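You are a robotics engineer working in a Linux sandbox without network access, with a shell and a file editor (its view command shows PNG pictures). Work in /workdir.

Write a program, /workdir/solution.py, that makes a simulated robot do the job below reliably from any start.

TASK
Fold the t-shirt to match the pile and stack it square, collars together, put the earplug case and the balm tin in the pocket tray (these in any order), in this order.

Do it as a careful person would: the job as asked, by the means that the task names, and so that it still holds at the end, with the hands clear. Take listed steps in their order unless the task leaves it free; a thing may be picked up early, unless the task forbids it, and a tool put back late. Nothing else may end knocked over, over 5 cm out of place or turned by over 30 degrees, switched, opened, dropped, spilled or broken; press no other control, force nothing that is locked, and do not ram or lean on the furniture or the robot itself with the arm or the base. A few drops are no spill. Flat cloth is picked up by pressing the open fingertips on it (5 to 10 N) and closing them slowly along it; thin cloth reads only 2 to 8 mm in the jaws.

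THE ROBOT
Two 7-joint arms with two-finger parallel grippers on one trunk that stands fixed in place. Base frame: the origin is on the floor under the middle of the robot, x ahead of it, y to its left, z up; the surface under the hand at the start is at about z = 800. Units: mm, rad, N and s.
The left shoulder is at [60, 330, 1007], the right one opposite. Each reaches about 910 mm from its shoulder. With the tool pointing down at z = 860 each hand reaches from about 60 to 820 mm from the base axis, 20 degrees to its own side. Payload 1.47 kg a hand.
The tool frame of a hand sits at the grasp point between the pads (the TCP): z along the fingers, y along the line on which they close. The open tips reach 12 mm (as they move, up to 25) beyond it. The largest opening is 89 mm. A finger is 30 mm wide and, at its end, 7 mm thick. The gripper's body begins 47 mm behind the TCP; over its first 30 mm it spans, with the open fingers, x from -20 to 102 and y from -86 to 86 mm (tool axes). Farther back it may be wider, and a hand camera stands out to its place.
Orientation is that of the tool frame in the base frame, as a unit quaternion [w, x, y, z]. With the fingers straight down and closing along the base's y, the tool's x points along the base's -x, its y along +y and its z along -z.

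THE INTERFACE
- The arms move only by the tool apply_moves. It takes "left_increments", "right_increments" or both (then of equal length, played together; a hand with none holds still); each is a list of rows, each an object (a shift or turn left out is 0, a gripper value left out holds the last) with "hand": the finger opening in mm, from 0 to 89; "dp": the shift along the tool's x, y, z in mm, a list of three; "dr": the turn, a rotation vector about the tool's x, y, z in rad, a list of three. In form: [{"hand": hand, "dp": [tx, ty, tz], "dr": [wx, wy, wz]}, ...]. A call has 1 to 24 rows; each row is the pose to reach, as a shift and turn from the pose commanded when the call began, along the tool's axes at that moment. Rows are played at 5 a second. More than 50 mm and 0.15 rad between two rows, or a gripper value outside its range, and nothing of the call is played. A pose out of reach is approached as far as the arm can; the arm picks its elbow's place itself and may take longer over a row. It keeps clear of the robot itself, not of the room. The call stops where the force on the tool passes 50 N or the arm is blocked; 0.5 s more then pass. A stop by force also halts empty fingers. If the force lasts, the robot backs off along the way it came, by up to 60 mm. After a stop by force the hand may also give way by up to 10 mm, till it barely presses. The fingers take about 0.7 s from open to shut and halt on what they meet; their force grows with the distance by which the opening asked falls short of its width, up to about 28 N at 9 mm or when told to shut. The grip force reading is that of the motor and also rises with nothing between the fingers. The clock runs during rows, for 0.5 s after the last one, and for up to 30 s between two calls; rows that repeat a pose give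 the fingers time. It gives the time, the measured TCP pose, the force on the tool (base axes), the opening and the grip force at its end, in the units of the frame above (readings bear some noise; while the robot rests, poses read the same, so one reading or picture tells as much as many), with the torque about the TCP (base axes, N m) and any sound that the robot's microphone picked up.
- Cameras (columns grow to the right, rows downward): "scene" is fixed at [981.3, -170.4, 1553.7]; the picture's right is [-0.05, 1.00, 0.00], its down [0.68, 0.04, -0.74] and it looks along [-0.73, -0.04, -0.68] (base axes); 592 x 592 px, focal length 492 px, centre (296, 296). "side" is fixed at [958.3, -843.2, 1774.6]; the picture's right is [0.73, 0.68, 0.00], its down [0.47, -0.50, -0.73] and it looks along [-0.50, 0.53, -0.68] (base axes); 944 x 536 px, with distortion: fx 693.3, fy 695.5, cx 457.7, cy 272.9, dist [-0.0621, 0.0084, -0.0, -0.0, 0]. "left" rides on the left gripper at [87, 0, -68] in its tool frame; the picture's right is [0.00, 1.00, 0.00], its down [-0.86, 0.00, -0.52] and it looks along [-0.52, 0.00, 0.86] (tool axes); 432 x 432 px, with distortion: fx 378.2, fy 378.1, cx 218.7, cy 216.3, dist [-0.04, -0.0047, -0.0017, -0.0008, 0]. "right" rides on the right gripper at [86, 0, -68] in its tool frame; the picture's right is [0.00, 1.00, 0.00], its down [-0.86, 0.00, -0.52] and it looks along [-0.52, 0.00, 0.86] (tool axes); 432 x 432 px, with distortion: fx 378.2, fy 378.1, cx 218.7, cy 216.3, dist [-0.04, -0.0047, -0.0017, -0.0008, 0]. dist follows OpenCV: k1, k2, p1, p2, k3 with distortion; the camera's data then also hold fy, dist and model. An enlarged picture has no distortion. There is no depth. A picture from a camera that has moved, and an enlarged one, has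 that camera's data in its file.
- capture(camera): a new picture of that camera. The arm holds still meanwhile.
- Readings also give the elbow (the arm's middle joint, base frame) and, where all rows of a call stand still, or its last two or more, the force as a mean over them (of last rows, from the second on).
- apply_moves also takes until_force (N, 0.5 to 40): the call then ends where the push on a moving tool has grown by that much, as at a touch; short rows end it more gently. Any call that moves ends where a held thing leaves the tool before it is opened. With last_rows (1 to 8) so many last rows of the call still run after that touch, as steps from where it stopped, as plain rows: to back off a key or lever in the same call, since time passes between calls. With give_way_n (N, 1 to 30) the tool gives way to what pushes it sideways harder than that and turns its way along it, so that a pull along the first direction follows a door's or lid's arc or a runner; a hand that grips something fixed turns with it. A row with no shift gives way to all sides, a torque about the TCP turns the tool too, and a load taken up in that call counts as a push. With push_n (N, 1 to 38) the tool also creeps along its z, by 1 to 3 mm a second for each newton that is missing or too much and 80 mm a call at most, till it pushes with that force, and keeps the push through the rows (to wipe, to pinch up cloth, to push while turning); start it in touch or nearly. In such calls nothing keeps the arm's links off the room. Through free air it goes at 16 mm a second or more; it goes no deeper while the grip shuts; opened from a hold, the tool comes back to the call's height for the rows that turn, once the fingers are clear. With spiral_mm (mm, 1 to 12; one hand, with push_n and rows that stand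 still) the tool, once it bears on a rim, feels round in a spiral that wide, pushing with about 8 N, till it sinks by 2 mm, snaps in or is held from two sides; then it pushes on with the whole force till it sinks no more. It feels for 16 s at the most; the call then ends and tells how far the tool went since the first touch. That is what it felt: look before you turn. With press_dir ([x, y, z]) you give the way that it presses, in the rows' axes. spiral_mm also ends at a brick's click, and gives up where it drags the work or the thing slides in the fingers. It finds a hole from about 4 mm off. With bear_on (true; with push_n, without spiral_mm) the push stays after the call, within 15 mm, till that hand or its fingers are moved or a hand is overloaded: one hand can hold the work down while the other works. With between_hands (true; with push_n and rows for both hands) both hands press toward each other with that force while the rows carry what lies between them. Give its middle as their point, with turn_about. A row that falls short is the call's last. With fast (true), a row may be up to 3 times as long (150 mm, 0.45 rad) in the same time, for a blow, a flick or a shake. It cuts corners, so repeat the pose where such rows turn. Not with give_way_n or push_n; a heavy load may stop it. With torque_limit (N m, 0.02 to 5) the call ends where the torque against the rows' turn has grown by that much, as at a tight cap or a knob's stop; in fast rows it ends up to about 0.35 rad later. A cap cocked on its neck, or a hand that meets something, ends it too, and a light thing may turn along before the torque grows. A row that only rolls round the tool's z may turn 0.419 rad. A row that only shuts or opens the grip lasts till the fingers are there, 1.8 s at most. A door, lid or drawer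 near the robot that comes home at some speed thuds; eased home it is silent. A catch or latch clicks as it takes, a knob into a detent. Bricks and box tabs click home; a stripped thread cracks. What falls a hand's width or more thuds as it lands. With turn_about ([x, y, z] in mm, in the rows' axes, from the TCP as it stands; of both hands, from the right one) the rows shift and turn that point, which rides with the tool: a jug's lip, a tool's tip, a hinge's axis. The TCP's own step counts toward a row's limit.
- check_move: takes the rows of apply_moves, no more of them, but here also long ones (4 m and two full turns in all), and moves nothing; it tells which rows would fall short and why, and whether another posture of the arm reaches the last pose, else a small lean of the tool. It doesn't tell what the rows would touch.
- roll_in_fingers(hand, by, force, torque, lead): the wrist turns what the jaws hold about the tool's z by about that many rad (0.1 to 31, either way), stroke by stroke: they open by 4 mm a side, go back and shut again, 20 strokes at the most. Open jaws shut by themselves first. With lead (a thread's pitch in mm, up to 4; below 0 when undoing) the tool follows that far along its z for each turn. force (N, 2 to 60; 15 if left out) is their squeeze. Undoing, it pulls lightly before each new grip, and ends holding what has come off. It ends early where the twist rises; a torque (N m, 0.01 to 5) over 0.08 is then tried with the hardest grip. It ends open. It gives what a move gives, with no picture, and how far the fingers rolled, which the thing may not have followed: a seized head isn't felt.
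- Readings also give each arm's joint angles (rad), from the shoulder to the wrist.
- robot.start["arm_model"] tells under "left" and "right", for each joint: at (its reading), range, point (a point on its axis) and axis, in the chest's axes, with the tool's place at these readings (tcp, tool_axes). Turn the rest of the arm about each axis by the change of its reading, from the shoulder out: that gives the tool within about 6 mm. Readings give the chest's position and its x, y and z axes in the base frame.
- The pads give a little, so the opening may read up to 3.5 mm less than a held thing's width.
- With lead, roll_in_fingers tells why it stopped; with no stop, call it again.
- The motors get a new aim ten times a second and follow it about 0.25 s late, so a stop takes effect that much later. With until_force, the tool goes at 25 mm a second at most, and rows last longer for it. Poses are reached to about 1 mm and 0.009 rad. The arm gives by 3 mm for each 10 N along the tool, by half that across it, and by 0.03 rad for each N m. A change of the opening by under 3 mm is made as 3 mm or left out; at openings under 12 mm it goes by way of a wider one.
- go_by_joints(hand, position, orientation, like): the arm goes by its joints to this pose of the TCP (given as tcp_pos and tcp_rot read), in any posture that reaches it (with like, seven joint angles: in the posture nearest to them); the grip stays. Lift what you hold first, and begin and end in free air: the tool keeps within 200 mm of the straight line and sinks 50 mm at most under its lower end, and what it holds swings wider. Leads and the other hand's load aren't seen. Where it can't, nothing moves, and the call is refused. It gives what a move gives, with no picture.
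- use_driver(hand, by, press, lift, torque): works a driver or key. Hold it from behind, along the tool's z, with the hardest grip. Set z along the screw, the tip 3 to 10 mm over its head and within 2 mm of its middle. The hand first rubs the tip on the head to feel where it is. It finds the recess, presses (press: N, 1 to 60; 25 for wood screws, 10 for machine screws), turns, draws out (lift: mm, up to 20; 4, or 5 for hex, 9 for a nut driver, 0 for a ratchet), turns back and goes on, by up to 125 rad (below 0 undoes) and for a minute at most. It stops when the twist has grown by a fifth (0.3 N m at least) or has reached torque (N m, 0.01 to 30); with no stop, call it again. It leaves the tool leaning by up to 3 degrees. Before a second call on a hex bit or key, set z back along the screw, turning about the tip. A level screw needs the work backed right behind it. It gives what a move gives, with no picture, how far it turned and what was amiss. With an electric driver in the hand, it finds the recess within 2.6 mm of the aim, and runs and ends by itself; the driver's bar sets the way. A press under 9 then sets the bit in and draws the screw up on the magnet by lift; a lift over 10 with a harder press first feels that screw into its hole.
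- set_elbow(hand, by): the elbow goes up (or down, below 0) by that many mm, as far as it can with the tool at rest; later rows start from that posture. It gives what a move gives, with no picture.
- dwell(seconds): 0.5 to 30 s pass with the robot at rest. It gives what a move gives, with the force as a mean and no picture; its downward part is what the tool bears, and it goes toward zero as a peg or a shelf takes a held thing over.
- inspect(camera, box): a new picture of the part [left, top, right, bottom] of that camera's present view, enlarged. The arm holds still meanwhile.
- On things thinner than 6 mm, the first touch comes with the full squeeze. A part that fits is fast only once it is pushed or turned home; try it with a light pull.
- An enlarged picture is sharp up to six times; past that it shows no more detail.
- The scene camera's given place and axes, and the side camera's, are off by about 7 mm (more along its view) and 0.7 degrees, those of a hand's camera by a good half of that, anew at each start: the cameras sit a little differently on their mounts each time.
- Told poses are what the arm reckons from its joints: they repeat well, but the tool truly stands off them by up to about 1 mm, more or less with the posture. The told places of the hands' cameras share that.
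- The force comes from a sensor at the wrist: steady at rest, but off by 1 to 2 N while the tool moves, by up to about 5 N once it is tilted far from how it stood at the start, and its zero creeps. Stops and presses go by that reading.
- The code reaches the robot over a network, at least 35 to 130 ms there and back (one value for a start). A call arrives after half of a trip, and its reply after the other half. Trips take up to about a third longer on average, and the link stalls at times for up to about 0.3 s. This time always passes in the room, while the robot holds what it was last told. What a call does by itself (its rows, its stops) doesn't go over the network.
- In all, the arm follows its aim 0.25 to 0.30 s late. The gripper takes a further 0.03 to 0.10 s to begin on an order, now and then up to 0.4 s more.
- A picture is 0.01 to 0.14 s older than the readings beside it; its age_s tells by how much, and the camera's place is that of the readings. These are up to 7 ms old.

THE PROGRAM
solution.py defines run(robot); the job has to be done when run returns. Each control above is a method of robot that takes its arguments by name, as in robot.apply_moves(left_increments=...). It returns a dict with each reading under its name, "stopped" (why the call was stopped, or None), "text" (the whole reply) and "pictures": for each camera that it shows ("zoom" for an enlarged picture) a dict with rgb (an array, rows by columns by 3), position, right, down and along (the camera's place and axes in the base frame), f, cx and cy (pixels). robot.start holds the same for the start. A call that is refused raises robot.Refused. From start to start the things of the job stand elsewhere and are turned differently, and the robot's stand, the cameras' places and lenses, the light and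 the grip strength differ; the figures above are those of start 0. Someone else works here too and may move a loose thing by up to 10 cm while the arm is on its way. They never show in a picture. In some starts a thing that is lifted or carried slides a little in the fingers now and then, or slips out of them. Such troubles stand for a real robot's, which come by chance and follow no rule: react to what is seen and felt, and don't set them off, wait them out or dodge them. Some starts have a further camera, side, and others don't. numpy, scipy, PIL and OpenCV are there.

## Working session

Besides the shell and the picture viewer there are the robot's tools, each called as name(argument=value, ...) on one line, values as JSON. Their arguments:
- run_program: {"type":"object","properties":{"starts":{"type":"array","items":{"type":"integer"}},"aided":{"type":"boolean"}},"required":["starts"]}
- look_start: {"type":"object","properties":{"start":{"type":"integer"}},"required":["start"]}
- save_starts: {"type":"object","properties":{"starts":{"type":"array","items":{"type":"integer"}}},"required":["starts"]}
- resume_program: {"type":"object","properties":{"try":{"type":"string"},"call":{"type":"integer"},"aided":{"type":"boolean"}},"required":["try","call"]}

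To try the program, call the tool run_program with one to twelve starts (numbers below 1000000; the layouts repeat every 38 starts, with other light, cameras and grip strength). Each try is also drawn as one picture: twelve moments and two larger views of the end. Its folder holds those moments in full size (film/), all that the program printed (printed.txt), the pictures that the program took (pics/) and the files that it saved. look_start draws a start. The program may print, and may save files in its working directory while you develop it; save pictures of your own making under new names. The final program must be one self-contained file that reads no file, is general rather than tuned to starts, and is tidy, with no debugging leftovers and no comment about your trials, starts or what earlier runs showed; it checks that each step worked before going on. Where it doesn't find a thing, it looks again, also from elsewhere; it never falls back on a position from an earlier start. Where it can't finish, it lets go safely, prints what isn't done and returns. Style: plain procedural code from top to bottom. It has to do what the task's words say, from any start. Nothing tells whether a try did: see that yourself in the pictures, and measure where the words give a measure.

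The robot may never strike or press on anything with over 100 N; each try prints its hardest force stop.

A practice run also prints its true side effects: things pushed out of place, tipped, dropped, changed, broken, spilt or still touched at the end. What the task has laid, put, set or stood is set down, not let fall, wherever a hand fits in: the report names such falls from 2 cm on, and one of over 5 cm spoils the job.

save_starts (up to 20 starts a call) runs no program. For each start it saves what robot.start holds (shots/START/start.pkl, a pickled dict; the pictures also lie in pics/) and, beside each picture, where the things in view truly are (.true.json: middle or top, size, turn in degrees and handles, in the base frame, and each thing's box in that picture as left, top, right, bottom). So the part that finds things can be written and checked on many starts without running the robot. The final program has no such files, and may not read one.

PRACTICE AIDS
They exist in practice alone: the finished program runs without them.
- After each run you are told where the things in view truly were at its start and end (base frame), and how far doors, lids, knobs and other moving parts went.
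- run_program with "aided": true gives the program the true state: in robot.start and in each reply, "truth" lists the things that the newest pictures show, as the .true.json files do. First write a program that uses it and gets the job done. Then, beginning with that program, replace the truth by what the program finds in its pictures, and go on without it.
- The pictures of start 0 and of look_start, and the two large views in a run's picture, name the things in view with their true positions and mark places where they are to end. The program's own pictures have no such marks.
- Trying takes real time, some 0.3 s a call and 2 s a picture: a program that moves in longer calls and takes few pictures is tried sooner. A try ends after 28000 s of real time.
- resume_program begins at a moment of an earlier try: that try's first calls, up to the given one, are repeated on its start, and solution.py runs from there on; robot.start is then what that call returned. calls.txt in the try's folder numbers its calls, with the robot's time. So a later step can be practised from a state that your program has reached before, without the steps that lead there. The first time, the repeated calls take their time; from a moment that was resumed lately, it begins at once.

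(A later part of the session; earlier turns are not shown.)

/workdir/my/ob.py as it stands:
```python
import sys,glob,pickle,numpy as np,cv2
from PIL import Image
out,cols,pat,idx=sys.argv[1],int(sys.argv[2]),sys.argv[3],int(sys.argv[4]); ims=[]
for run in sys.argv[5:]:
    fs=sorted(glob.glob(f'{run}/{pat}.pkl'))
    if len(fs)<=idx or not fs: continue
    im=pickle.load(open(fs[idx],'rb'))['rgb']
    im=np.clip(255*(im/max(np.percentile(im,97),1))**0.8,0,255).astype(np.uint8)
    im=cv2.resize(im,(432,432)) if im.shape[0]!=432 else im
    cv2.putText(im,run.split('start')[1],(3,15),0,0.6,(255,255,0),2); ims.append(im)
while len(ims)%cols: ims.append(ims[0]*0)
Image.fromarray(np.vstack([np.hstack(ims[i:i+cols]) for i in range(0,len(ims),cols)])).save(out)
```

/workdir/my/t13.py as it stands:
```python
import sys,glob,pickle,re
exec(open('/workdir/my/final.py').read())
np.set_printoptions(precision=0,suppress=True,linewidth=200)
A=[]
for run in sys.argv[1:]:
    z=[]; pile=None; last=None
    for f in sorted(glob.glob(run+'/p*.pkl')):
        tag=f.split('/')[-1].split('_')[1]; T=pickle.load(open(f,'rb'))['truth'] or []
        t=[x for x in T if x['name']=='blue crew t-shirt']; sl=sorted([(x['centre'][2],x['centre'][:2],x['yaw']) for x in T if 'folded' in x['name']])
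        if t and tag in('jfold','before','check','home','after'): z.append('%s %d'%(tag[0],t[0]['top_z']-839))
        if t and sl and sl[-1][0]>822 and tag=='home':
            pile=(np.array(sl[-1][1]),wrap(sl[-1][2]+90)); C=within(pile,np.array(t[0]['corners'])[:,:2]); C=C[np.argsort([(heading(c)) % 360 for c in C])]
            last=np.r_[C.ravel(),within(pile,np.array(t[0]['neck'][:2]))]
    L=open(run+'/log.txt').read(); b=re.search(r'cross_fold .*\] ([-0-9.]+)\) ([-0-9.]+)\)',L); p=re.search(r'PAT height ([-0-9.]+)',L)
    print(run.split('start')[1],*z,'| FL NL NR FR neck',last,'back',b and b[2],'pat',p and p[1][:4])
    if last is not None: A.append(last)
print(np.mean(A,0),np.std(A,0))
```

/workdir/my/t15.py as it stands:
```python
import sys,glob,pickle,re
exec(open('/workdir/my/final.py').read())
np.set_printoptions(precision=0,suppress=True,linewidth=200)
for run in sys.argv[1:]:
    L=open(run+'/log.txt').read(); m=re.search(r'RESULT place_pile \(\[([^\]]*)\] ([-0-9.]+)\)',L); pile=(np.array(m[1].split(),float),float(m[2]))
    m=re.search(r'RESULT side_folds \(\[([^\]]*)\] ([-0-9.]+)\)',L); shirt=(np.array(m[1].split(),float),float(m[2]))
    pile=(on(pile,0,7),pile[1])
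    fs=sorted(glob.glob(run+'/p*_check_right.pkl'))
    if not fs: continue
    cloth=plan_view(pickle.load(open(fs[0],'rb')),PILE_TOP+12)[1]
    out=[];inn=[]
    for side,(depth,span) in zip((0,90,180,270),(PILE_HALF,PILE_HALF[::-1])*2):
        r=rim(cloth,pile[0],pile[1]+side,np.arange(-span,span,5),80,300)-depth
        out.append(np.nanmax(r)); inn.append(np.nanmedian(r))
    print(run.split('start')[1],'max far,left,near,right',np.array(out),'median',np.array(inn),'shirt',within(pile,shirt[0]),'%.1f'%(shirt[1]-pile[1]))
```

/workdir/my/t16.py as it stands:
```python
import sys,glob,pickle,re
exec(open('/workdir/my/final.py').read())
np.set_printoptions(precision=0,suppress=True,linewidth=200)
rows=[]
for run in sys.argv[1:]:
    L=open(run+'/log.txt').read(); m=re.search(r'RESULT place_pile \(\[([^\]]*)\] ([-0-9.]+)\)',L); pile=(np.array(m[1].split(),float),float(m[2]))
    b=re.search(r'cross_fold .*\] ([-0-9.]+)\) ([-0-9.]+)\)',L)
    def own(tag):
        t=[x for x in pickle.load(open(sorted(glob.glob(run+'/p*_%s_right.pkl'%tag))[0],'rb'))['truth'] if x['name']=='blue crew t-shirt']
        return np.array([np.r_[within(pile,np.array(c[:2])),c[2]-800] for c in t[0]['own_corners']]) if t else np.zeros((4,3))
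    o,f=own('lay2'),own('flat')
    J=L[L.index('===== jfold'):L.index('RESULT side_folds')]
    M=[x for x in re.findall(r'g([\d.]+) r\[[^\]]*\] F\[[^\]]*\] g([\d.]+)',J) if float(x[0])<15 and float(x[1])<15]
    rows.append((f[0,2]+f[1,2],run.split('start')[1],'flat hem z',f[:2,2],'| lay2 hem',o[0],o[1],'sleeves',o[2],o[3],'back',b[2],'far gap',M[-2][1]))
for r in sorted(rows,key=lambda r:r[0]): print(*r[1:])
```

run_program(starts=[312,314,315,322,306,309,311,316,325,327,331,336], aided=true)

```text
start 312: the program ran to its end; ended at 315 s after 154 calls; force stops 0; side effects: none; picture: runs/028_start312/film.png
truly, at the start (base frame, mm): blue crew t-shirt middle [562.0, -656.0, 845.0], its own corners (two of the hem, then the upper outer ends) [[456.0, -671.0, 808.0], [573.0, -649.0, 801.0], [463.0, -728.0, 801.0], [486.0, -601.0, 801.0]], the middle of its top edge [692.0, -681.0, 803.0], 12% lying open; earplug case middle [593.0, -25.0, 810.0], turned -117.0 degrees; pocket tray top [479.0, -67.0, 804.0], turned -96.0 degrees; balm tin middle [596.0, -161.0, 810.0], turned -68.0 degrees; pocket tray middle [479.0, -67.0, 812.0], turned -96.0 degrees
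truly, at the end (base frame, mm): blue crew t-shirt middle [564.0, -915.0, 852.0], its own corners (two of the hem, then the upper outer ends) [[694.0, -890.0, 841.0], [724.0, -951.0, 841.0], [622.0, -850.0, 840.0], [607.0, -947.0, 849.0]], the middle of its top edge [743.0, -903.0, 841.0], 28% lying open; earplug case middle [484.0, -34.0, 814.0], turned -96.0 degrees; pocket tray top [479.0, -66.0, 804.0], turned -96.0 degrees; balm tin middle [476.0, -94.0, 814.0], turned -72.0 degrees; pocket tray middle [479.0, -66.0, 812.0], turned -96.0 degrees; drill driver chuck middle [837.0, -190.0, 1007.0], turned to -0.0 degrees (shut 0.0, open 360.0)
truly, parts that move: drill driver chuck turns from 0 (shut) to 360 (open) degrees: -0 at the start, -0 to -0 on the way, -0 at the end; glue gun trigger slides from 0 (shut) to 12 (open) mm: -0 at the start, -0 to -0 on the way, -0 at the end; glue gun switch turns from -8 (shut) to 8 (open) degrees: -8 at the start, -8 to -8 on the way, -8 at the end; drill driver trigger slides from 0 (shut) to 8 (open) mm: -0 at the start, -0 to -0 on the way, -0 at the end; drill driver battery release button slides from 0 (shut) to 4 (open) mm: -0 at the start, -0 to -0 on the way, -0 at the end; drill driver direction switch slides from 0 (shut) to 8 (open) mm: 0 at the start, 0 to 0 on the way, 0 at the end; fluted dowel slides from 0 (shut) to 25 (open) mm: 0 at the start, 0 to 0 on the way, 0 at the end; arbor press ram slides from 0 (shut) to 40 (open) mm: -0 at the start, -0 to -0 on the way, -0 at the end
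All done.

start 314: the program ran to its end; ended at 327 s after 157 calls; force stops 0; side effects: none; picture: runs/028_start314/film.png
truly, at the start (base frame, mm): blue crew t-shirt middle [468.0, -648.0, 845.0], its own corners (two of the hem, then the upper outer ends) [[360.0, -654.0, 808.0], [479.0, -641.0, 801.0], [363.0, -711.0, 801.0], [396.0, -587.0, 801.0]], the middle of its top edge [594.0, -682.0, 803.0], 12% lying open; earplug case middle [504.0, -73.0, 810.0], turned -107.0 degrees; pocket tray top [373.0, -54.0, 804.0], turned -78.0 degrees; balm tin middle [506.0, -150.0, 810.0], turned -83.0 degrees
truly, at the end (base frame, mm): blue crew t-shirt middle [492.0, -912.0, 851.0], its own corners (two of the hem, then the upper outer ends) [[613.0, -888.0, 841.0], [655.0, -954.0, 841.0], [555.0, -846.0, 840.0], [527.0, -945.0, 846.0]], the middle of its top edge [676.0, -905.0, 841.0], 28% lying open; earplug case middle [366.0, -24.0, 814.0], turned -78.0 degrees; pocket tray top [373.0, -54.0, 804.0], turned -78.0 degrees; balm tin middle [379.0, -82.0, 814.0], turned -70.0 degrees; pocket tray middle [373.0, -54.0, 812.0], turned -78.0 degrees; drill driver chuck middle [737.0, -190.0, 1007.0], turned to -0.0 degrees (shut 0.0, open 360.0)
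truly, parts that move: drill driver chuck turns from 0 (shut) to 360 (open) degrees: -0 at the start, -0 to -0 on the way, -0 at the end; drill driver trigger slides from 0 (shut) to 8 (open) mm: -0 at the start, -0 to -0 on the way, -0 at the end; drill driver battery release button slides from 0 (shut) to 4 (open) mm: -0 at the start, -0 to -0 on the way, -0 at the end; drill driver direction switch slides from 0 (shut) to 8 (open) mm: 0 at the start, 0 to 0 on the way, 0 at the end; fluted dowel slides from 0 (shut) to 25 (open) mm: 0 at the start, 0 to 0 on the way, 0 at the end
Not done: the t-shirt folded and stacked square

start 315: the program ran to its end; ended at 323 s after 161 calls; force stops 0; side effects: none; picture: runs/028_start315/film.png
truly, at the start (base frame, mm): blue crew t-shirt middle [458.0, -665.0, 845.0], its own corners (two of the hem, then the upper outer ends) [[350.0, -676.0, 808.0], [469.0, -658.0, 801.0], [356.0, -733.0, 801.0], [383.0, -608.0, 801.0]], the middle of its top edge [586.0, -694.0, 803.0], 11% lying open; earplug case middle [520.0, -17.0, 810.0], turned -114.0 degrees; pocket tray top [388.0, -47.0, 804.0], turned -86.0 degrees; balm tin middle [544.0, -158.0, 810.0], turned -115.0 degrees; pocket tray middle [388.0, -47.0, 812.0], turned -86.0 degrees; drill driver chuck middle [787.0, -190.0, 1007.0], turned to -0.0 degrees (shut 0.0, open 360.0)
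truly, at the end (base frame, mm): blue crew t-shirt middle [564.0, -900.0, 851.0], its own corners (two of the hem, then the upper outer ends) [[683.0, -842.0, 841.0], [723.0, -895.0, 842.0], [608.0, -825.0, 840.0], [617.0, -915.0, 854.0]], the middle of its top edge [739.0, -858.0, 841.0], 28% lying open; earplug case middle [387.0, -16.0, 814.0], turned -86.0 degrees; pocket tray top [388.0, -48.0, 804.0], turned -86.0 degrees; balm tin middle [392.0, -75.0, 814.0], turned -113.0 degrees; pocket tray middle [388.0, -48.0, 812.0], turned -86.0 degrees; drill driver chuck middle [787.0, -190.0, 1007.0], turned to -0.0 degrees (shut 0.0, open 360.0)
truly, parts that move: drill driver chuck turns from 0 (shut) to 360 (open) degrees: -0 at the start, -0 to -0 on the way, -0 at the end; drill driver battery release button slides from 0 (shut) to 4 (open) mm: -0 at the start, -0 to -0 on the way, -0 at the end; drill driver trigger slides from 0 (shut) to 8 (open) mm: -0 at the start, -0 to -0 on the way, -0 at the end; drill driver direction switch slides from 0 (shut) to 8 (open) mm: 0 at the start, 0 to 0 on the way, 0 at the end; fluted dowel slides from 0 (shut) to 25 (open) mm: 0 at the start, 0 to 0 on the way, 0 at the end; arbor press ram slides from 0 (shut) to 40 (open) mm: -0 at the start, -0 to -0 on the way, -0 at the end
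All done.

start 322: the program ran to its end; ended at 346 s after 176 calls; force stops 0; side effects: none; picture: runs/028_start322/film.png
truly, at the start (base frame, mm): blue crew t-shirt middle [469.0, -660.0, 845.0], its own corners (two of the hem, then the upper outer ends) [[361.0, -670.0, 808.0], [480.0, -653.0, 801.0], [366.0, -727.0, 801.0], [395.0, -602.0, 801.0]], the middle of its top edge [596.0, -690.0, 803.0], 12% lying open; earplug case middle [558.0, -14.0, 810.0], turned -112.0 degrees; pocket tray top [422.0, -41.0, 804.0], turned -79.0 degrees; balm tin middle [521.0, -159.0, 810.0], turned -97.0 degrees; pocket tray middle [422.0, -41.0, 812.0], turned -79.0 degrees; drill driver chuck middle [787.0, -190.0, 1007.0], turned to -0.0 degrees (shut 0.0, open 360.0)
truly, at the end (base frame, mm): blue crew t-shirt middle [536.0, -910.0, 851.0], its own corners (two of the hem, then the upper outer ends) [[656.0, -886.0, 841.0], [698.0, -958.0, 841.0], [591.0, -845.0, 840.0], [585.0, -955.0, 848.0]], the middle of its top edge [718.0, -903.0, 841.0], 28% lying open; earplug case middle [418.0, -11.0, 814.0], turned -79.0 degrees; pocket tray top [423.0, -41.0, 804.0], turned -79.0 degrees; balm tin middle [429.0, -69.0, 814.0], turned -86.0 degrees; pocket tray middle [423.0, -41.0, 812.0], turned -79.0 degrees; drill driver chuck middle [787.0, -190.0, 1007.0], turned to -0.0 degrees (shut 0.0, open 360.0); drill driver trigger middle [882.0, -190.0, 959.0], slid to -0.0 (shut 0.0, open 8.0)
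truly, parts that move: drill driver chuck turns from 0 (shut) to 360 (open) degrees: -0 at the start, -0 to -0 on the way, -0 at the end; drill driver trigger slides from 0 (shut) to 8 (open) mm: -0 at the start, -0 to -0 on the way, -0 at the end; drill driver battery release button slides from 0 (shut) to 4 (open) mm: -0 at the start, -0 to -0 on the way, -0 at the end; drill driver direction switch slides from 0 (shut) to 8 (open) mm: 0 at the start, 0 to 0 on the way, 0 at the end
The tin is picked up anew: stopped in row 1 (left hand): the held thing left the tool; the commanded pose is now the measured one
All done.

start 306: the program ran to its end; ended at 310 s after 152 calls; force stops 0; side effects: none; picture: runs/028_start306/film.png
truly, at the start (base frame, mm): blue crew t-shirt middle [347.0, -491.0, 845.0], its own corners (two of the hem, then the upper outer ends) [[240.0, -500.0, 808.0], [359.0, -485.0, 801.0], [244.0, -556.0, 802.0], [275.0, -432.0, 801.0]], the middle of its top edge [475.0, -524.0, 803.0], 11% lying open; earplug case middle [455.0, 133.0, 810.0], turned -73.0 degrees; pocket tray top [316.0, 116.0, 804.0], turned -84.0 degrees; balm tin middle [427.0, 25.0, 810.0], turned -95.0 degrees; drill driver chuck middle [687.0, -40.0, 1007.0], turned to -0.0 degrees (shut 0.0, open 360.0); pocket tray middle [316.0, 116.0, 812.0], turned -84.0 degrees; drill driver trigger middle [782.0, -40.0, 959.0], slid to -0.0 (shut 0.0, open 8.0); drill driver middle [795.0, -40.0, 944.0], turned 90.0 degrees; drill driver direction switch middle [812.0, -44.0, 974.0], slid to 0.0 (shut 0.0, open 8.0); drill driver battery release button middle [756.0, -40.0, 838.0], slid to -0.0 (shut 0.0, open 4.0); drill driver battery middle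 [815.0, -40.0, 826.0], turned 90.0 degrees
truly, at the end (base frame, mm): blue crew t-shirt middle [466.0, -713.0, 852.0], its own corners (two of the hem, then the upper outer ends) [[581.0, -681.0, 840.0], [616.0, -736.0, 841.0], [538.0, -648.0, 840.0], [508.0, -738.0, 852.0]], the middle of its top edge [654.0, -688.0, 841.0], 28% lying open; earplug case middle [315.0, 146.0, 814.0], turned -84.0 degrees; pocket tray top [316.0, 116.0, 804.0], turned -84.0 degrees; balm tin middle [320.0, 86.0, 814.0], turned -89.0 degrees; pocket tray middle [316.0, 116.0, 812.0], turned -84.0 degrees; folded crew t-shirt middle [475.0, -710.0, 829.0], turned -85.0 degrees; drill driver chuck middle [687.0, -40.0, 1007.0], turned to -0.0 degrees (shut 0.0, open 360.0); folded crew t-shirt middle [480.0, -707.0, 809.0], turned -85.0 degrees
truly, parts that move: drill driver chuck turns from 0 (shut) to 360 (open) degrees: -0 at the start, -0 to -0 on the way, -0 at the end; drill driver trigger slides from 0 (shut) to 8 (open) mm: -0 at the start, -0 to -0 on the way, -0 at the end; drill driver direction switch slides from 0 (shut) to 8 (open) mm: 0 at the start, 0 to 0 on the way, 0 at the end; drill driver battery release button slides from 0 (shut) to 4 (open) mm: -0 at the start, -0 to -0 on the way, -0 at the end; arbor press ram slides from 0 (shut) to 40 (open) mm: -0 at the start, -0 to -0 on the way, -0 at the end; fluted dowel slides from 0 (shut) to 25 (open) mm: 0 at the start, 0 to 0 on the way, 0 at the end
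All done.

start 309: the program ran to its end; ended at 303 s after 154 calls; force stops 1, the hardest at 50 N; side effects: none; picture: runs/028_start309/film.png
truly, at the start (base frame, mm): blue crew t-shirt middle [501.0, -472.0, 845.0], its own corners (two of the hem, then the upper outer ends) [[395.0, -491.0, 808.0], [512.0, -464.0, 801.0], [405.0, -546.0, 801.0], [423.0, -420.0, 801.0]], the middle of its top edge [631.0, -491.0, 803.0], 12% lying open; earplug case middle [525.0, 161.0, 810.0], turned -68.0 degrees; pocket tray top [398.0, 164.0, 804.0], turned -106.0 degrees; balm tin middle [526.0, 74.0, 810.0], turned -64.0 degrees; pocket tray middle [398.0, 164.0, 812.0], turned -106.0 degrees
truly, at the end (base frame, mm): blue crew t-shirt middle [521.0, -722.0, 850.0], its own corners (two of the hem, then the upper outer ends) [[648.0, -692.0, 841.0], [672.0, -753.0, 841.0], [590.0, -659.0, 840.0], [569.0, -758.0, 852.0]], the middle of its top edge [699.0, -710.0, 841.0], 28% lying open; earplug case middle [409.0, 193.0, 814.0], turned -107.0 degrees; pocket tray top [399.0, 164.0, 804.0], turned -106.0 degrees; balm tin middle [392.0, 137.0, 814.0], turned -80.0 degrees; pocket tray middle [399.0, 164.0, 812.0], turned -106.0 degrees; drill driver chuck middle [787.0, 10.0, 1007.0], turned to -0.0 degrees (shut 0.0, open 360.0); folded crew t-shirt middle [532.0, -721.0, 829.0], turned -88.0 degrees; folded crew t-shirt middle [538.0, -721.0, 809.0], turned -89.0 degrees
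truly, parts that move: drill driver chuck turns from 0 (shut) to 360 (open) degrees: -0 at the start, -0 to -0 on the way, -0 at the end; drill driver trigger slides from 0 (shut) to 8 (open) mm: -0 at the start, -0 to -0 on the way, -0 at the end; drill driver battery release button slides from 0 (shut) to 4 (open) mm: -0 at the start, -0 to -0 on the way, -0 at the end; drill driver direction switch slides from 0 (shut) to 8 (open) mm: 0 at the start, 0 to 0 on the way, 0 at the end; fluted dowel slides from 0 (shut) to 25 (open) mm: 0 at the start, 0 to 0 on the way, 0 at the end; arbor press ram slides from 0 (shut) to 40 (open) mm: -0 at the start, -0 to -0 on the way, -0 at the end
All done.

start 311: the program ran to its end; ended at 313 s after 157 calls; force stops 0; side effects: none; picture: runs/028_start311/film.png
truly, at the start (base frame, mm): blue crew t-shirt middle [476.0, -538.0, 845.0], its own corners (two of the hem, then the upper outer ends) [[368.0, -543.0, 808.0], [487.0, -531.0, 801.0], [371.0, -600.0, 801.0], [405.0, -476.0, 801.0]], the middle of its top edge [602.0, -573.0, 803.0], 11% lying open; earplug case middle [533.0, 87.0, 810.0], turned -85.0 degrees; pocket tray top [411.0, 33.0, 804.0], turned -119.0 degrees; balm tin middle [526.0, -61.0, 810.0], turned -95.0 degrees; pocket tray middle [411.0, 33.0, 812.0], turned -119.0 degrees; drill driver chuck middle [787.0, -90.0, 1007.0], turned to -0.0 degrees (shut 0.0, open 360.0); folded crew t-shirt middle [556.0, -776.0, 829.0], turned -83.0 degrees; folded crew t-shirt middle [560.0, -776.0, 809.0], turned -85.0 degrees
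truly, at the end (base frame, mm): blue crew t-shirt middle [553.0, -781.0, 850.0], its own corners (two of the hem, then the upper outer ends) [[674.0, -740.0, 841.0], [725.0, -806.0, 841.0], [614.0, -714.0, 840.0], [594.0, -816.0, 851.0]], the middle of its top edge [730.0, -743.0, 841.0], 29% lying open; earplug case middle [426.0, 59.0, 814.0], turned -119.0 degrees; pocket tray top [411.0, 32.0, 804.0], turned -119.0 degrees; balm tin middle [398.0, 7.0, 814.0], turned -124.0 degrees; pocket tray middle [411.0, 32.0, 812.0], turned -119.0 degrees; drill driver chuck middle [787.0, -90.0, 1007.0], turned to -0.0 degrees (shut 0.0, open 360.0); folded crew t-shirt middle [565.0, -778.0, 829.0], turned -81.0 degrees
truly, parts that move: drill driver chuck turns from 0 (shut) to 360 (open) degrees: -0 at the start, -0 to -0 on the way, -0 at the end; glue gun trigger slides from 0 (shut) to 12 (open) mm: -0 at the start, -0 to -0 on the way, -0 at the end; glue gun switch turns from -8 (shut) to 8 (open) degrees: -8 at the start, -8 to -8 on the way, -8 at the end; drill driver trigger slides from 0 (shut) to 8 (open) mm: -0 at the start, -0 to -0 on the way, -0 at the end; drill driver battery release button slides from 0 (shut) to 4 (open) mm: -0 at the start, -0 to -0 on the way, -0 at the end; drill driver direction switch slides from 0 (shut) to 8 (open) mm: 0 at the start, 0 to 0 on the way, 0 at the end; fluted dowel slides from 0 (shut) to 25 (open) mm: 0 at the start, 0 to 0 on the way, 0 at the end; arbor press ram slides from 0 (shut) to 40 (open) mm: -0 at the start, -0 to -0 on the way, -0 at the end
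All done.

start 316: the program ran to its end; ended at 302 s after 154 calls; force stops 0; side effects: none; picture: runs/028_start316/film.png
truly, at the start (base frame, mm): blue crew t-shirt middle [437.0, -483.0, 845.0], its own corners (two of the hem, then the upper outer ends) [[329.0, -485.0, 808.0], [448.0, -477.0, 801.0], [330.0, -542.0, 801.0], [368.0, -420.0, 801.0]], the middle of its top edge [562.0, -523.0, 803.0], 12% lying open; earplug case middle [410.0, 123.0, 810.0], turned -98.0 degrees; pocket tray top [307.0, 100.0, 804.0], turned -95.0 degrees; balm tin middle [434.0, 30.0, 810.0], turned -96.0 degrees; drill driver chuck middle [687.0, -40.0, 1007.0], turned to -0.0 degrees (shut 0.0, open 360.0); pocket tray middle [307.0, 100.0, 812.0], turned -95.0 degrees; drill driver trigger middle [782.0, -40.0, 959.0], slid to -0.0 (shut 0.0, open 8.0)
truly, at the end (base frame, mm): blue crew t-shirt middle [436.0, -735.0, 853.0], its own corners (two of the hem, then the upper outer ends) [[541.0, -734.0, 856.0], [567.0, -750.0, 850.0], [505.0, -656.0, 840.0], [487.0, -765.0, 866.0]], the middle of its top edge [630.0, -713.0, 841.0], 29% lying open; earplug case middle [313.0, 132.0, 814.0], turned -95.0 degrees; pocket tray top [307.0, 100.0, 804.0], turned -95.0 degrees; balm tin middle [307.0, 72.0, 814.0], turned -101.0 degrees; pocket tray middle [307.0, 100.0, 812.0], turned -95.0 degrees; folded crew t-shirt middle [459.0, -728.0, 829.0], turned -86.0 degrees; drill driver chuck middle [687.0, -40.0, 1007.0], turned to -0.0 degrees (shut 0.0, open 360.0); folded crew t-shirt middle [465.0, -725.0, 809.0], turned -87.0 degrees
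truly, parts that move: drill driver chuck turns from 0 (shut) to 360 (open) degrees: -0 at the start, -0 to -0 on the way, -0 at the end; drill driver trigger slides from 0 (shut) to 8 (open) mm: -0 at the start, -0 to -0 on the way, -0 at the end; drill driver battery release button slides from 0 (shut) to 4 (open) mm: -0 at the start, -0 to -0 on the way, -0 at the end; drill driver direction switch slides from 0 (shut) to 8 (open) mm: 0 at the start, 0 to 0 on the way, 0 at the end; fluted dowel slides from 0 (shut) to 25 (open) mm: 0 at the start, 0 to 0 on the way, 0 at the end
All done.

start 325: the program ran to its end; ended at 129 s after 63 calls; force stops 0; side effects: crew pile was pushed out of place; picture: runs/028_start325/film.png
truly, at the start (base frame, mm): blue crew t-shirt middle [403.0, -479.0, 845.0], its own corners (two of the hem, then the upper outer ends) [[295.0, -484.0, 808.0], [414.0, -473.0, 801.0], [297.0, -539.0, 802.0], [332.0, -417.0, 801.0]], the middle of its top edge [529.0, -516.0, 803.0], 11% lying open; earplug case middle [479.0, 99.0, 810.0], turned -91.0 degrees; pocket tray top [349.0, 88.0, 804.0], turned -90.0 degrees; balm tin middle [468.0, 16.0, 810.0], turned -125.0 degrees; drill driver chuck middle [737.0, -40.0, 1007.0], turned to -0.0 degrees (shut 0.0, open 360.0); pocket tray middle [349.0, 88.0, 812.0], turned -90.0 degrees; drill driver trigger middle [832.0, -40.0, 959.0], slid to -0.0 (shut 0.0, open 8.0); drill driver middle [845.0, -40.0, 944.0], turned 90.0 degrees; drill driver direction switch middle [862.0, -44.0, 974.0], slid to 0.0 (shut 0.0, open 8.0); drill driver battery release button middle [806.0, -40.0, 838.0], slid to -0.0 (shut 0.0, open 4.0)
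truly, at the end (base frame, mm): blue crew t-shirt middle [420.0, -700.0, 840.0], its own corners (two of the hem, then the upper outer ends) [[336.0, -495.0, 802.0], [399.0, -819.0, 808.0], [418.0, -783.0, 877.0], [317.0, -487.0, 801.0]], the middle of its top edge [418.0, -796.0, 842.0], 16% lying open; earplug case middle [479.0, 99.0, 810.0], turned -91.0 degrees; pocket tray top [349.0, 88.0, 804.0], turned -90.0 degrees; balm tin middle [468.0, 16.0, 810.0], turned -125.0 degrees
truly, parts that move: drill driver chuck turns from 0 (shut) to 360 (open) degrees: -0 at the start, -0 to -0 on the way, -0 at the end; drill driver trigger slides from 0 (shut) to 8 (open) mm: -0 at the start, -0 to -0 on the way, -0 at the end; drill driver direction switch slides from 0 (shut) to 8 (open) mm: 0 at the start, 0 to 0 on the way, 0 at the end; drill driver battery release button slides from 0 (shut) to 4 (open) mm: -0 at the start, -0 to -0 on the way, -0 at the end; arbor press ram slides from 0 (shut) to 40 (open) mm: -0 at the start, -0 to -0 on the way, -0 at the end; fluted dowel slides from 0 (shut) to 25 (open) mm: 0 at the start, 0 to 0 on the way, 0 at the end
Stopped: the hands do not hold the two cuffs
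Not done: the t-shirt folded and stacked square, the pile back in its place, the balm tin in the tray, the earplug case in the tray

start 327: the program ran to its end; ended at 325 s after 162 calls; force stops 0; side effects: none; picture: runs/028_start327/film.png
truly, at the start (base frame, mm): blue crew t-shirt middle [378.0, -499.0, 845.0], its own corners (two of the hem, then the upper outer ends) [[271.0, -510.0, 808.0], [390.0, -492.0, 801.0], [277.0, -567.0, 801.0], [304.0, -442.0, 801.0]], the middle of its top edge [507.0, -528.0, 803.0], 12% lying open; earplug case middle [401.0, 112.0, 810.0], turned -98.0 degrees; pocket tray top [304.0, 120.0, 804.0], turned -94.0 degrees; balm tin middle [443.0, 17.0, 810.0], turned -92.0 degrees; drill driver chuck middle [687.0, -40.0, 1007.0], turned to -0.0 degrees (shut 0.0, open 360.0); pocket tray middle [304.0, 120.0, 812.0], turned -94.0 degrees; drill driver trigger middle [782.0, -40.0, 959.0], slid to -0.0 (shut 0.0, open 8.0)
truly, at the end (base frame, mm): blue crew t-shirt middle [442.0, -768.0, 851.0], its own corners (two of the hem, then the upper outer ends) [[556.0, -738.0, 841.0], [586.0, -788.0, 842.0], [501.0, -701.0, 840.0], [479.0, -790.0, 859.0]], the middle of its top edge [634.0, -769.0, 841.0], 29% lying open; earplug case middle [307.0, 151.0, 814.0], turned -94.0 degrees; pocket tray top [304.0, 120.0, 804.0], turned -94.0 degrees; balm tin middle [304.0, 93.0, 814.0], turned -89.0 degrees; pocket tray middle [304.0, 120.0, 812.0], turned -94.0 degrees; drill driver chuck middle [687.0, -40.0, 1007.0], turned to -0.0 degrees (shut 0.0, open 360.0); folded crew t-shirt middle [454.0, -772.0, 829.0], turned -88.0 degrees; folded crew t-shirt middle [463.0, -772.0, 809.0], turned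 -89.0 degrees
truly, parts that move: drill driver chuck turns from 0 (shut) to 360 (open) degrees: -0 at the start, -0 to -0 on the way, -0 at the end; drill driver trigger slides from 0 (shut) to 8 (open) mm: -0 at the start, -0 to -0 on the way, -0 at the end; fluted dowel slides from 0 (shut) to 25 (open) mm: 0 at the start, 0 to 0 on the way, 0 at the end; drill driver battery release button slides from 0 (shut) to 4 (open) mm: -0 at the start, -0 to -0 on the way, -0 at the end
All done.

start 331: the program ran to its end; ended at 301 s after 153 calls; force stops 0; side effects: none; picture: runs/028_start331/film.png
truly, at the start (base frame, mm): blue crew t-shirt middle [343.0, -437.0, 845.0], its own corners (two of the hem, then the upper outer ends) [[236.0, -446.0, 808.0], [355.0, -430.0, 801.0], [241.0, -503.0, 801.0], [271.0, -378.0, 801.0]], the middle of its top edge [471.0, -468.0, 803.0], 11% lying open; earplug case middle [448.0, 159.0, 810.0], turned -70.0 degrees; pocket tray top [309.0, 125.0, 804.0], turned -76.0 degrees; balm tin middle [451.0, 77.0, 810.0], turned -78.0 degrees; pocket tray middle [309.0, 125.0, 812.0], turned -76.0 degrees; drill driver chuck middle [687.0, 10.0, 1007.0], turned to -0.0 degrees (shut 0.0, open 360.0); drill driver trigger middle [782.0, 10.0, 959.0], slid to -0.0 (shut 0.0, open 8.0)
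truly, at the end (base frame, mm): blue crew t-shirt middle [436.0, -671.0, 855.0], its own corners (two of the hem, then the upper outer ends) [[540.0, -666.0, 857.0], [556.0, -673.0, 845.0], [497.0, -582.0, 840.0], [483.0, -695.0, 867.0]], the middle of its top edge [630.0, -638.0, 841.0], 28% lying open; earplug case middle [305.0, 153.0, 814.0], turned -76.0 degrees; pocket tray top [310.0, 124.0, 804.0], turned -76.0 degrees; balm tin middle [316.0, 97.0, 814.0], turned -64.0 degrees; pocket tray middle [310.0, 124.0, 812.0], turned -76.0 degrees; folded crew t-shirt middle [462.0, -663.0, 829.0], turned -82.0 degrees; drill driver chuck middle [687.0, 10.0, 1007.0], turned to -0.0 degrees (shut 0.0, open 360.0); folded crew t-shirt middle [467.0, -657.0, 809.0], turned -83.0 degrees
truly, parts that move: drill driver chuck turns from 0 (shut) to 360 (open) degrees: -0 at the start, -0 to -0 on the way, -0 at the end; drill driver trigger slides from 0 (shut) to 8 (open) mm: -0 at the start, -0 to -0 on the way, -0 at the end; drill driver battery release button slides from 0 (shut) to 4 (open) mm: -0 at the start, -0 to -0 on the way, -0 at the end; fluted dowel slides from 0 (shut) to 25 (open) mm: 0 at the start, 0 to 0 on the way, 0 at the end; arbor press ram slides from 0 (shut) to 40 (open) mm: -0 at the start, -0 to -0 on the way, -0 at the end
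All done.

start 336: the program ran to its end; ended at 309 s after 155 calls; force stops 0; side effects: none; picture: runs/028_start336/film.png
truly, at the start (base frame, mm): blue crew t-shirt middle [465.0, -617.0, 845.0], its own corners (two of the hem, then the upper outer ends) [[359.0, -635.0, 808.0], [476.0, -610.0, 801.0], [368.0, -691.0, 802.0], [388.0, -565.0, 801.0]], the middle of its top edge [595.0, -638.0, 803.0], 11% lying open; earplug case middle [499.0, -3.0, 810.0], turned -100.0 degrees; pocket tray top [372.0, -81.0, 804.0], turned -93.0 degrees; balm tin middle [486.0, -96.0, 810.0], turned -108.0 degrees; pocket tray middle [372.0, -81.0, 812.0], turned -93.0 degrees; drill driver chuck middle [737.0, -140.0, 1007.0], turned to -0.0 degrees (shut 0.0, open 360.0)
truly, at the end (base frame, mm): blue crew t-shirt middle [485.0, -862.0, 851.0], its own corners (two of the hem, then the upper outer ends) [[649.0, -818.0, 841.0], [645.0, -884.0, 841.0], [536.0, -794.0, 840.0], [508.0, -869.0, 860.0]], the middle of its top edge [659.0, -870.0, 845.0], 27% lying open; earplug case middle [375.0, -50.0, 814.0], turned -93.0 degrees; pocket tray top [372.0, -81.0, 804.0], turned -93.0 degrees; balm tin middle [370.0, -108.0, 814.0], turned -105.0 degrees; pocket tray middle [372.0, -81.0, 812.0], turned -93.0 degrees; drill driver chuck middle [737.0, -140.0, 1007.0], turned to -0.0 degrees (shut 0.0, open 360.0); drill driver trigger middle [832.0, -140.0, 959.0], slid to -0.0 (shut 0.0, open 8.0)
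truly, parts that move: drill driver chuck turns from 0 (shut) to 360 (open) degrees: -0 at the start, -0 to -0 on the way, -0 at the end; drill driver trigger slides from 0 (shut) to 8 (open) mm: -0 at the start, -0 to -0 on the way, -0 at the end; drill driver direction switch slides from 0 (shut) to 8 (open) mm: 0 at the start, 0 to 0 on the way, 0 at the end; drill driver battery release button slides from 0 (shut) to 4 (open) mm: -0 at the start, -0 to -0 on the way, -0 at the end
All done.
```

```bash
cd /workdir; python3 my/t16.py runs/028_*; python3 my/t13.py runs/028_*; python3 my/t15.py runs/028_*; python3 my/pk.py my/v.png 4 'p*_check_right' 850 runs/028_*; python3 my/ob.py my/v2.png 4 'p*_lay2_right' 0 runs/028_*
```

```text
306 j 48 c 48 h 47 h 47 | FL NL NR FR neck [ 151.  123. -181.  126. -162. -125.  170. -134.  180.    6.] back -173.6 pat None
309 j 48 c 45 h 45 h 45 | FL NL NR FR neck [ 151.  135. -178.  128. -161. -124.  162. -139.  167.    5.] back -156.3 pat None
311 j 40 c 39 h 39 h 39 | FL NL NR FR neck [ 148.  138. -174.  133. -167. -133.  155. -141.  168.    9.] back -163.1 pat None
312 j 46 c 39 h 37 h 37 | FL NL NR FR neck [ 144.  138. -177.  124. -167. -127.  156. -140.  167.    0.] back -158.3 pat None
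314 j 45 c 43 h 39 h 38 | FL NL NR FR neck [ 149.  126. -177.  126. -170. -116.  154. -140.  172.   -3.] back -161.4 pat None
315 j 40 c 37 h 36 h 36 | FL NL NR FR neck [ 148.  129. -177.  125. -170. -125.  151. -134.  167.   -8.] back -164.5 pat None
316 j 44 c 41 h 41 h 41 | FL NL NR FR neck [ 141.  127. -174.  124. -178. -121.  167. -129.  172.    3.] back -161.6 pat None
322 j 54 c 50 h 50 h 50 | FL NL NR FR neck [ 152.  137. -182.  127. -157. -123.  152. -145.  171.   -8.] back -163.1 pat None
325 | FL NL NR FR neck None back None pat None
327 j 40 c 40 h 40 h 41 | FL NL NR FR neck [ 146.  134. -174.  138. -167. -131.  158. -136.  180.   -3.] back -169.1 pat None
331 j 58 c 54 h 53 h 53 | FL NL NR FR neck [ 143.  141. -178.  122. -162. -106.  159. -128.  170.    1.] back -172.1 pat None
336 j 41 c 38 h 38 h 38 | FL NL NR FR neck [ 163.  123. -167.  130. -172. -117.  150. -135.  163.   -3.] back -156.3 pat None
[ 149.  132. -176.  128. -167. -123.  158. -136.  171.   -0.] [6. 6. 4. 4. 6. 7. 6. 5. 5. 5.]
306 max far,left,near,right [-0.  0.  6. 24.] median [-10. -10.   2.  12.] shirt [15. -0.] 3.6
309 max far,left,near,right [-8.  6.  4. 12.] median [-24.  -2.  -1.   2.] shirt [ 8. -2.] 2.7
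311 max far,left,near,right [-4.  2. 10. 44.] median [-20.  -0.   4.  32.] shirt [8. 1.] 3.0
312 max far,left,near,right [-6.  6.  8. 26.] median [-24.   2.   5.  16.] shirt [3. 0.] 1.9
314 max far,left,near,right [-6.  6.  6. 46.] median [-18.  -2.   2.  38.] shirt [ 4. -7.] 0.8
315 max far,left,near,right [-6.  2.  2. 18.] median [-24.  -4.  -0.   6.] shirt [ 5. -3.] 0.9
316 max far,left,near,right [-4.  4.  6. 10.] median [-20.  -0.   0.  -0.] shirt [ 9. -3.] 2.5
322 max far,left,near,right [-6.  8.  6. 42.] median [-21.   2.   2.  34.] shirt [ 8. -1.] 1.2Traceback (most recent call last):
  File "/workdir/my/t16.py", line 11, in <module>
    o,f=own('lay2'),own('flat')
        ~~~^^^^^^^^
  File "/workdir/my/t16.py", line 9, in own
    t=[x for x in pickle.load(open(sorted(glob.glob(run+'/p*_%s_right.pkl'%tag))[0],'rb'))['truth'] if x['name']=='blue crew t-shirt']
                                   ~~~~~~~~~~~~~~~~~~~~~~~~~~~~~~~~~~~~~~~~~~~~~^^^
IndexError: list index out of range
Traceback (most recent call last):
  File "/workdir/my/t15.py", line 6, in <module>
    m=re.search(r'RESULT side_folds \(\[([^\]]*)\] ([-0-9.]+)\)',L); shirt=(np.array(m[1].split(),float),float(m[2]))
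                                                                                     ~^^^
TypeError: 'NoneType' object is not subscriptable
```

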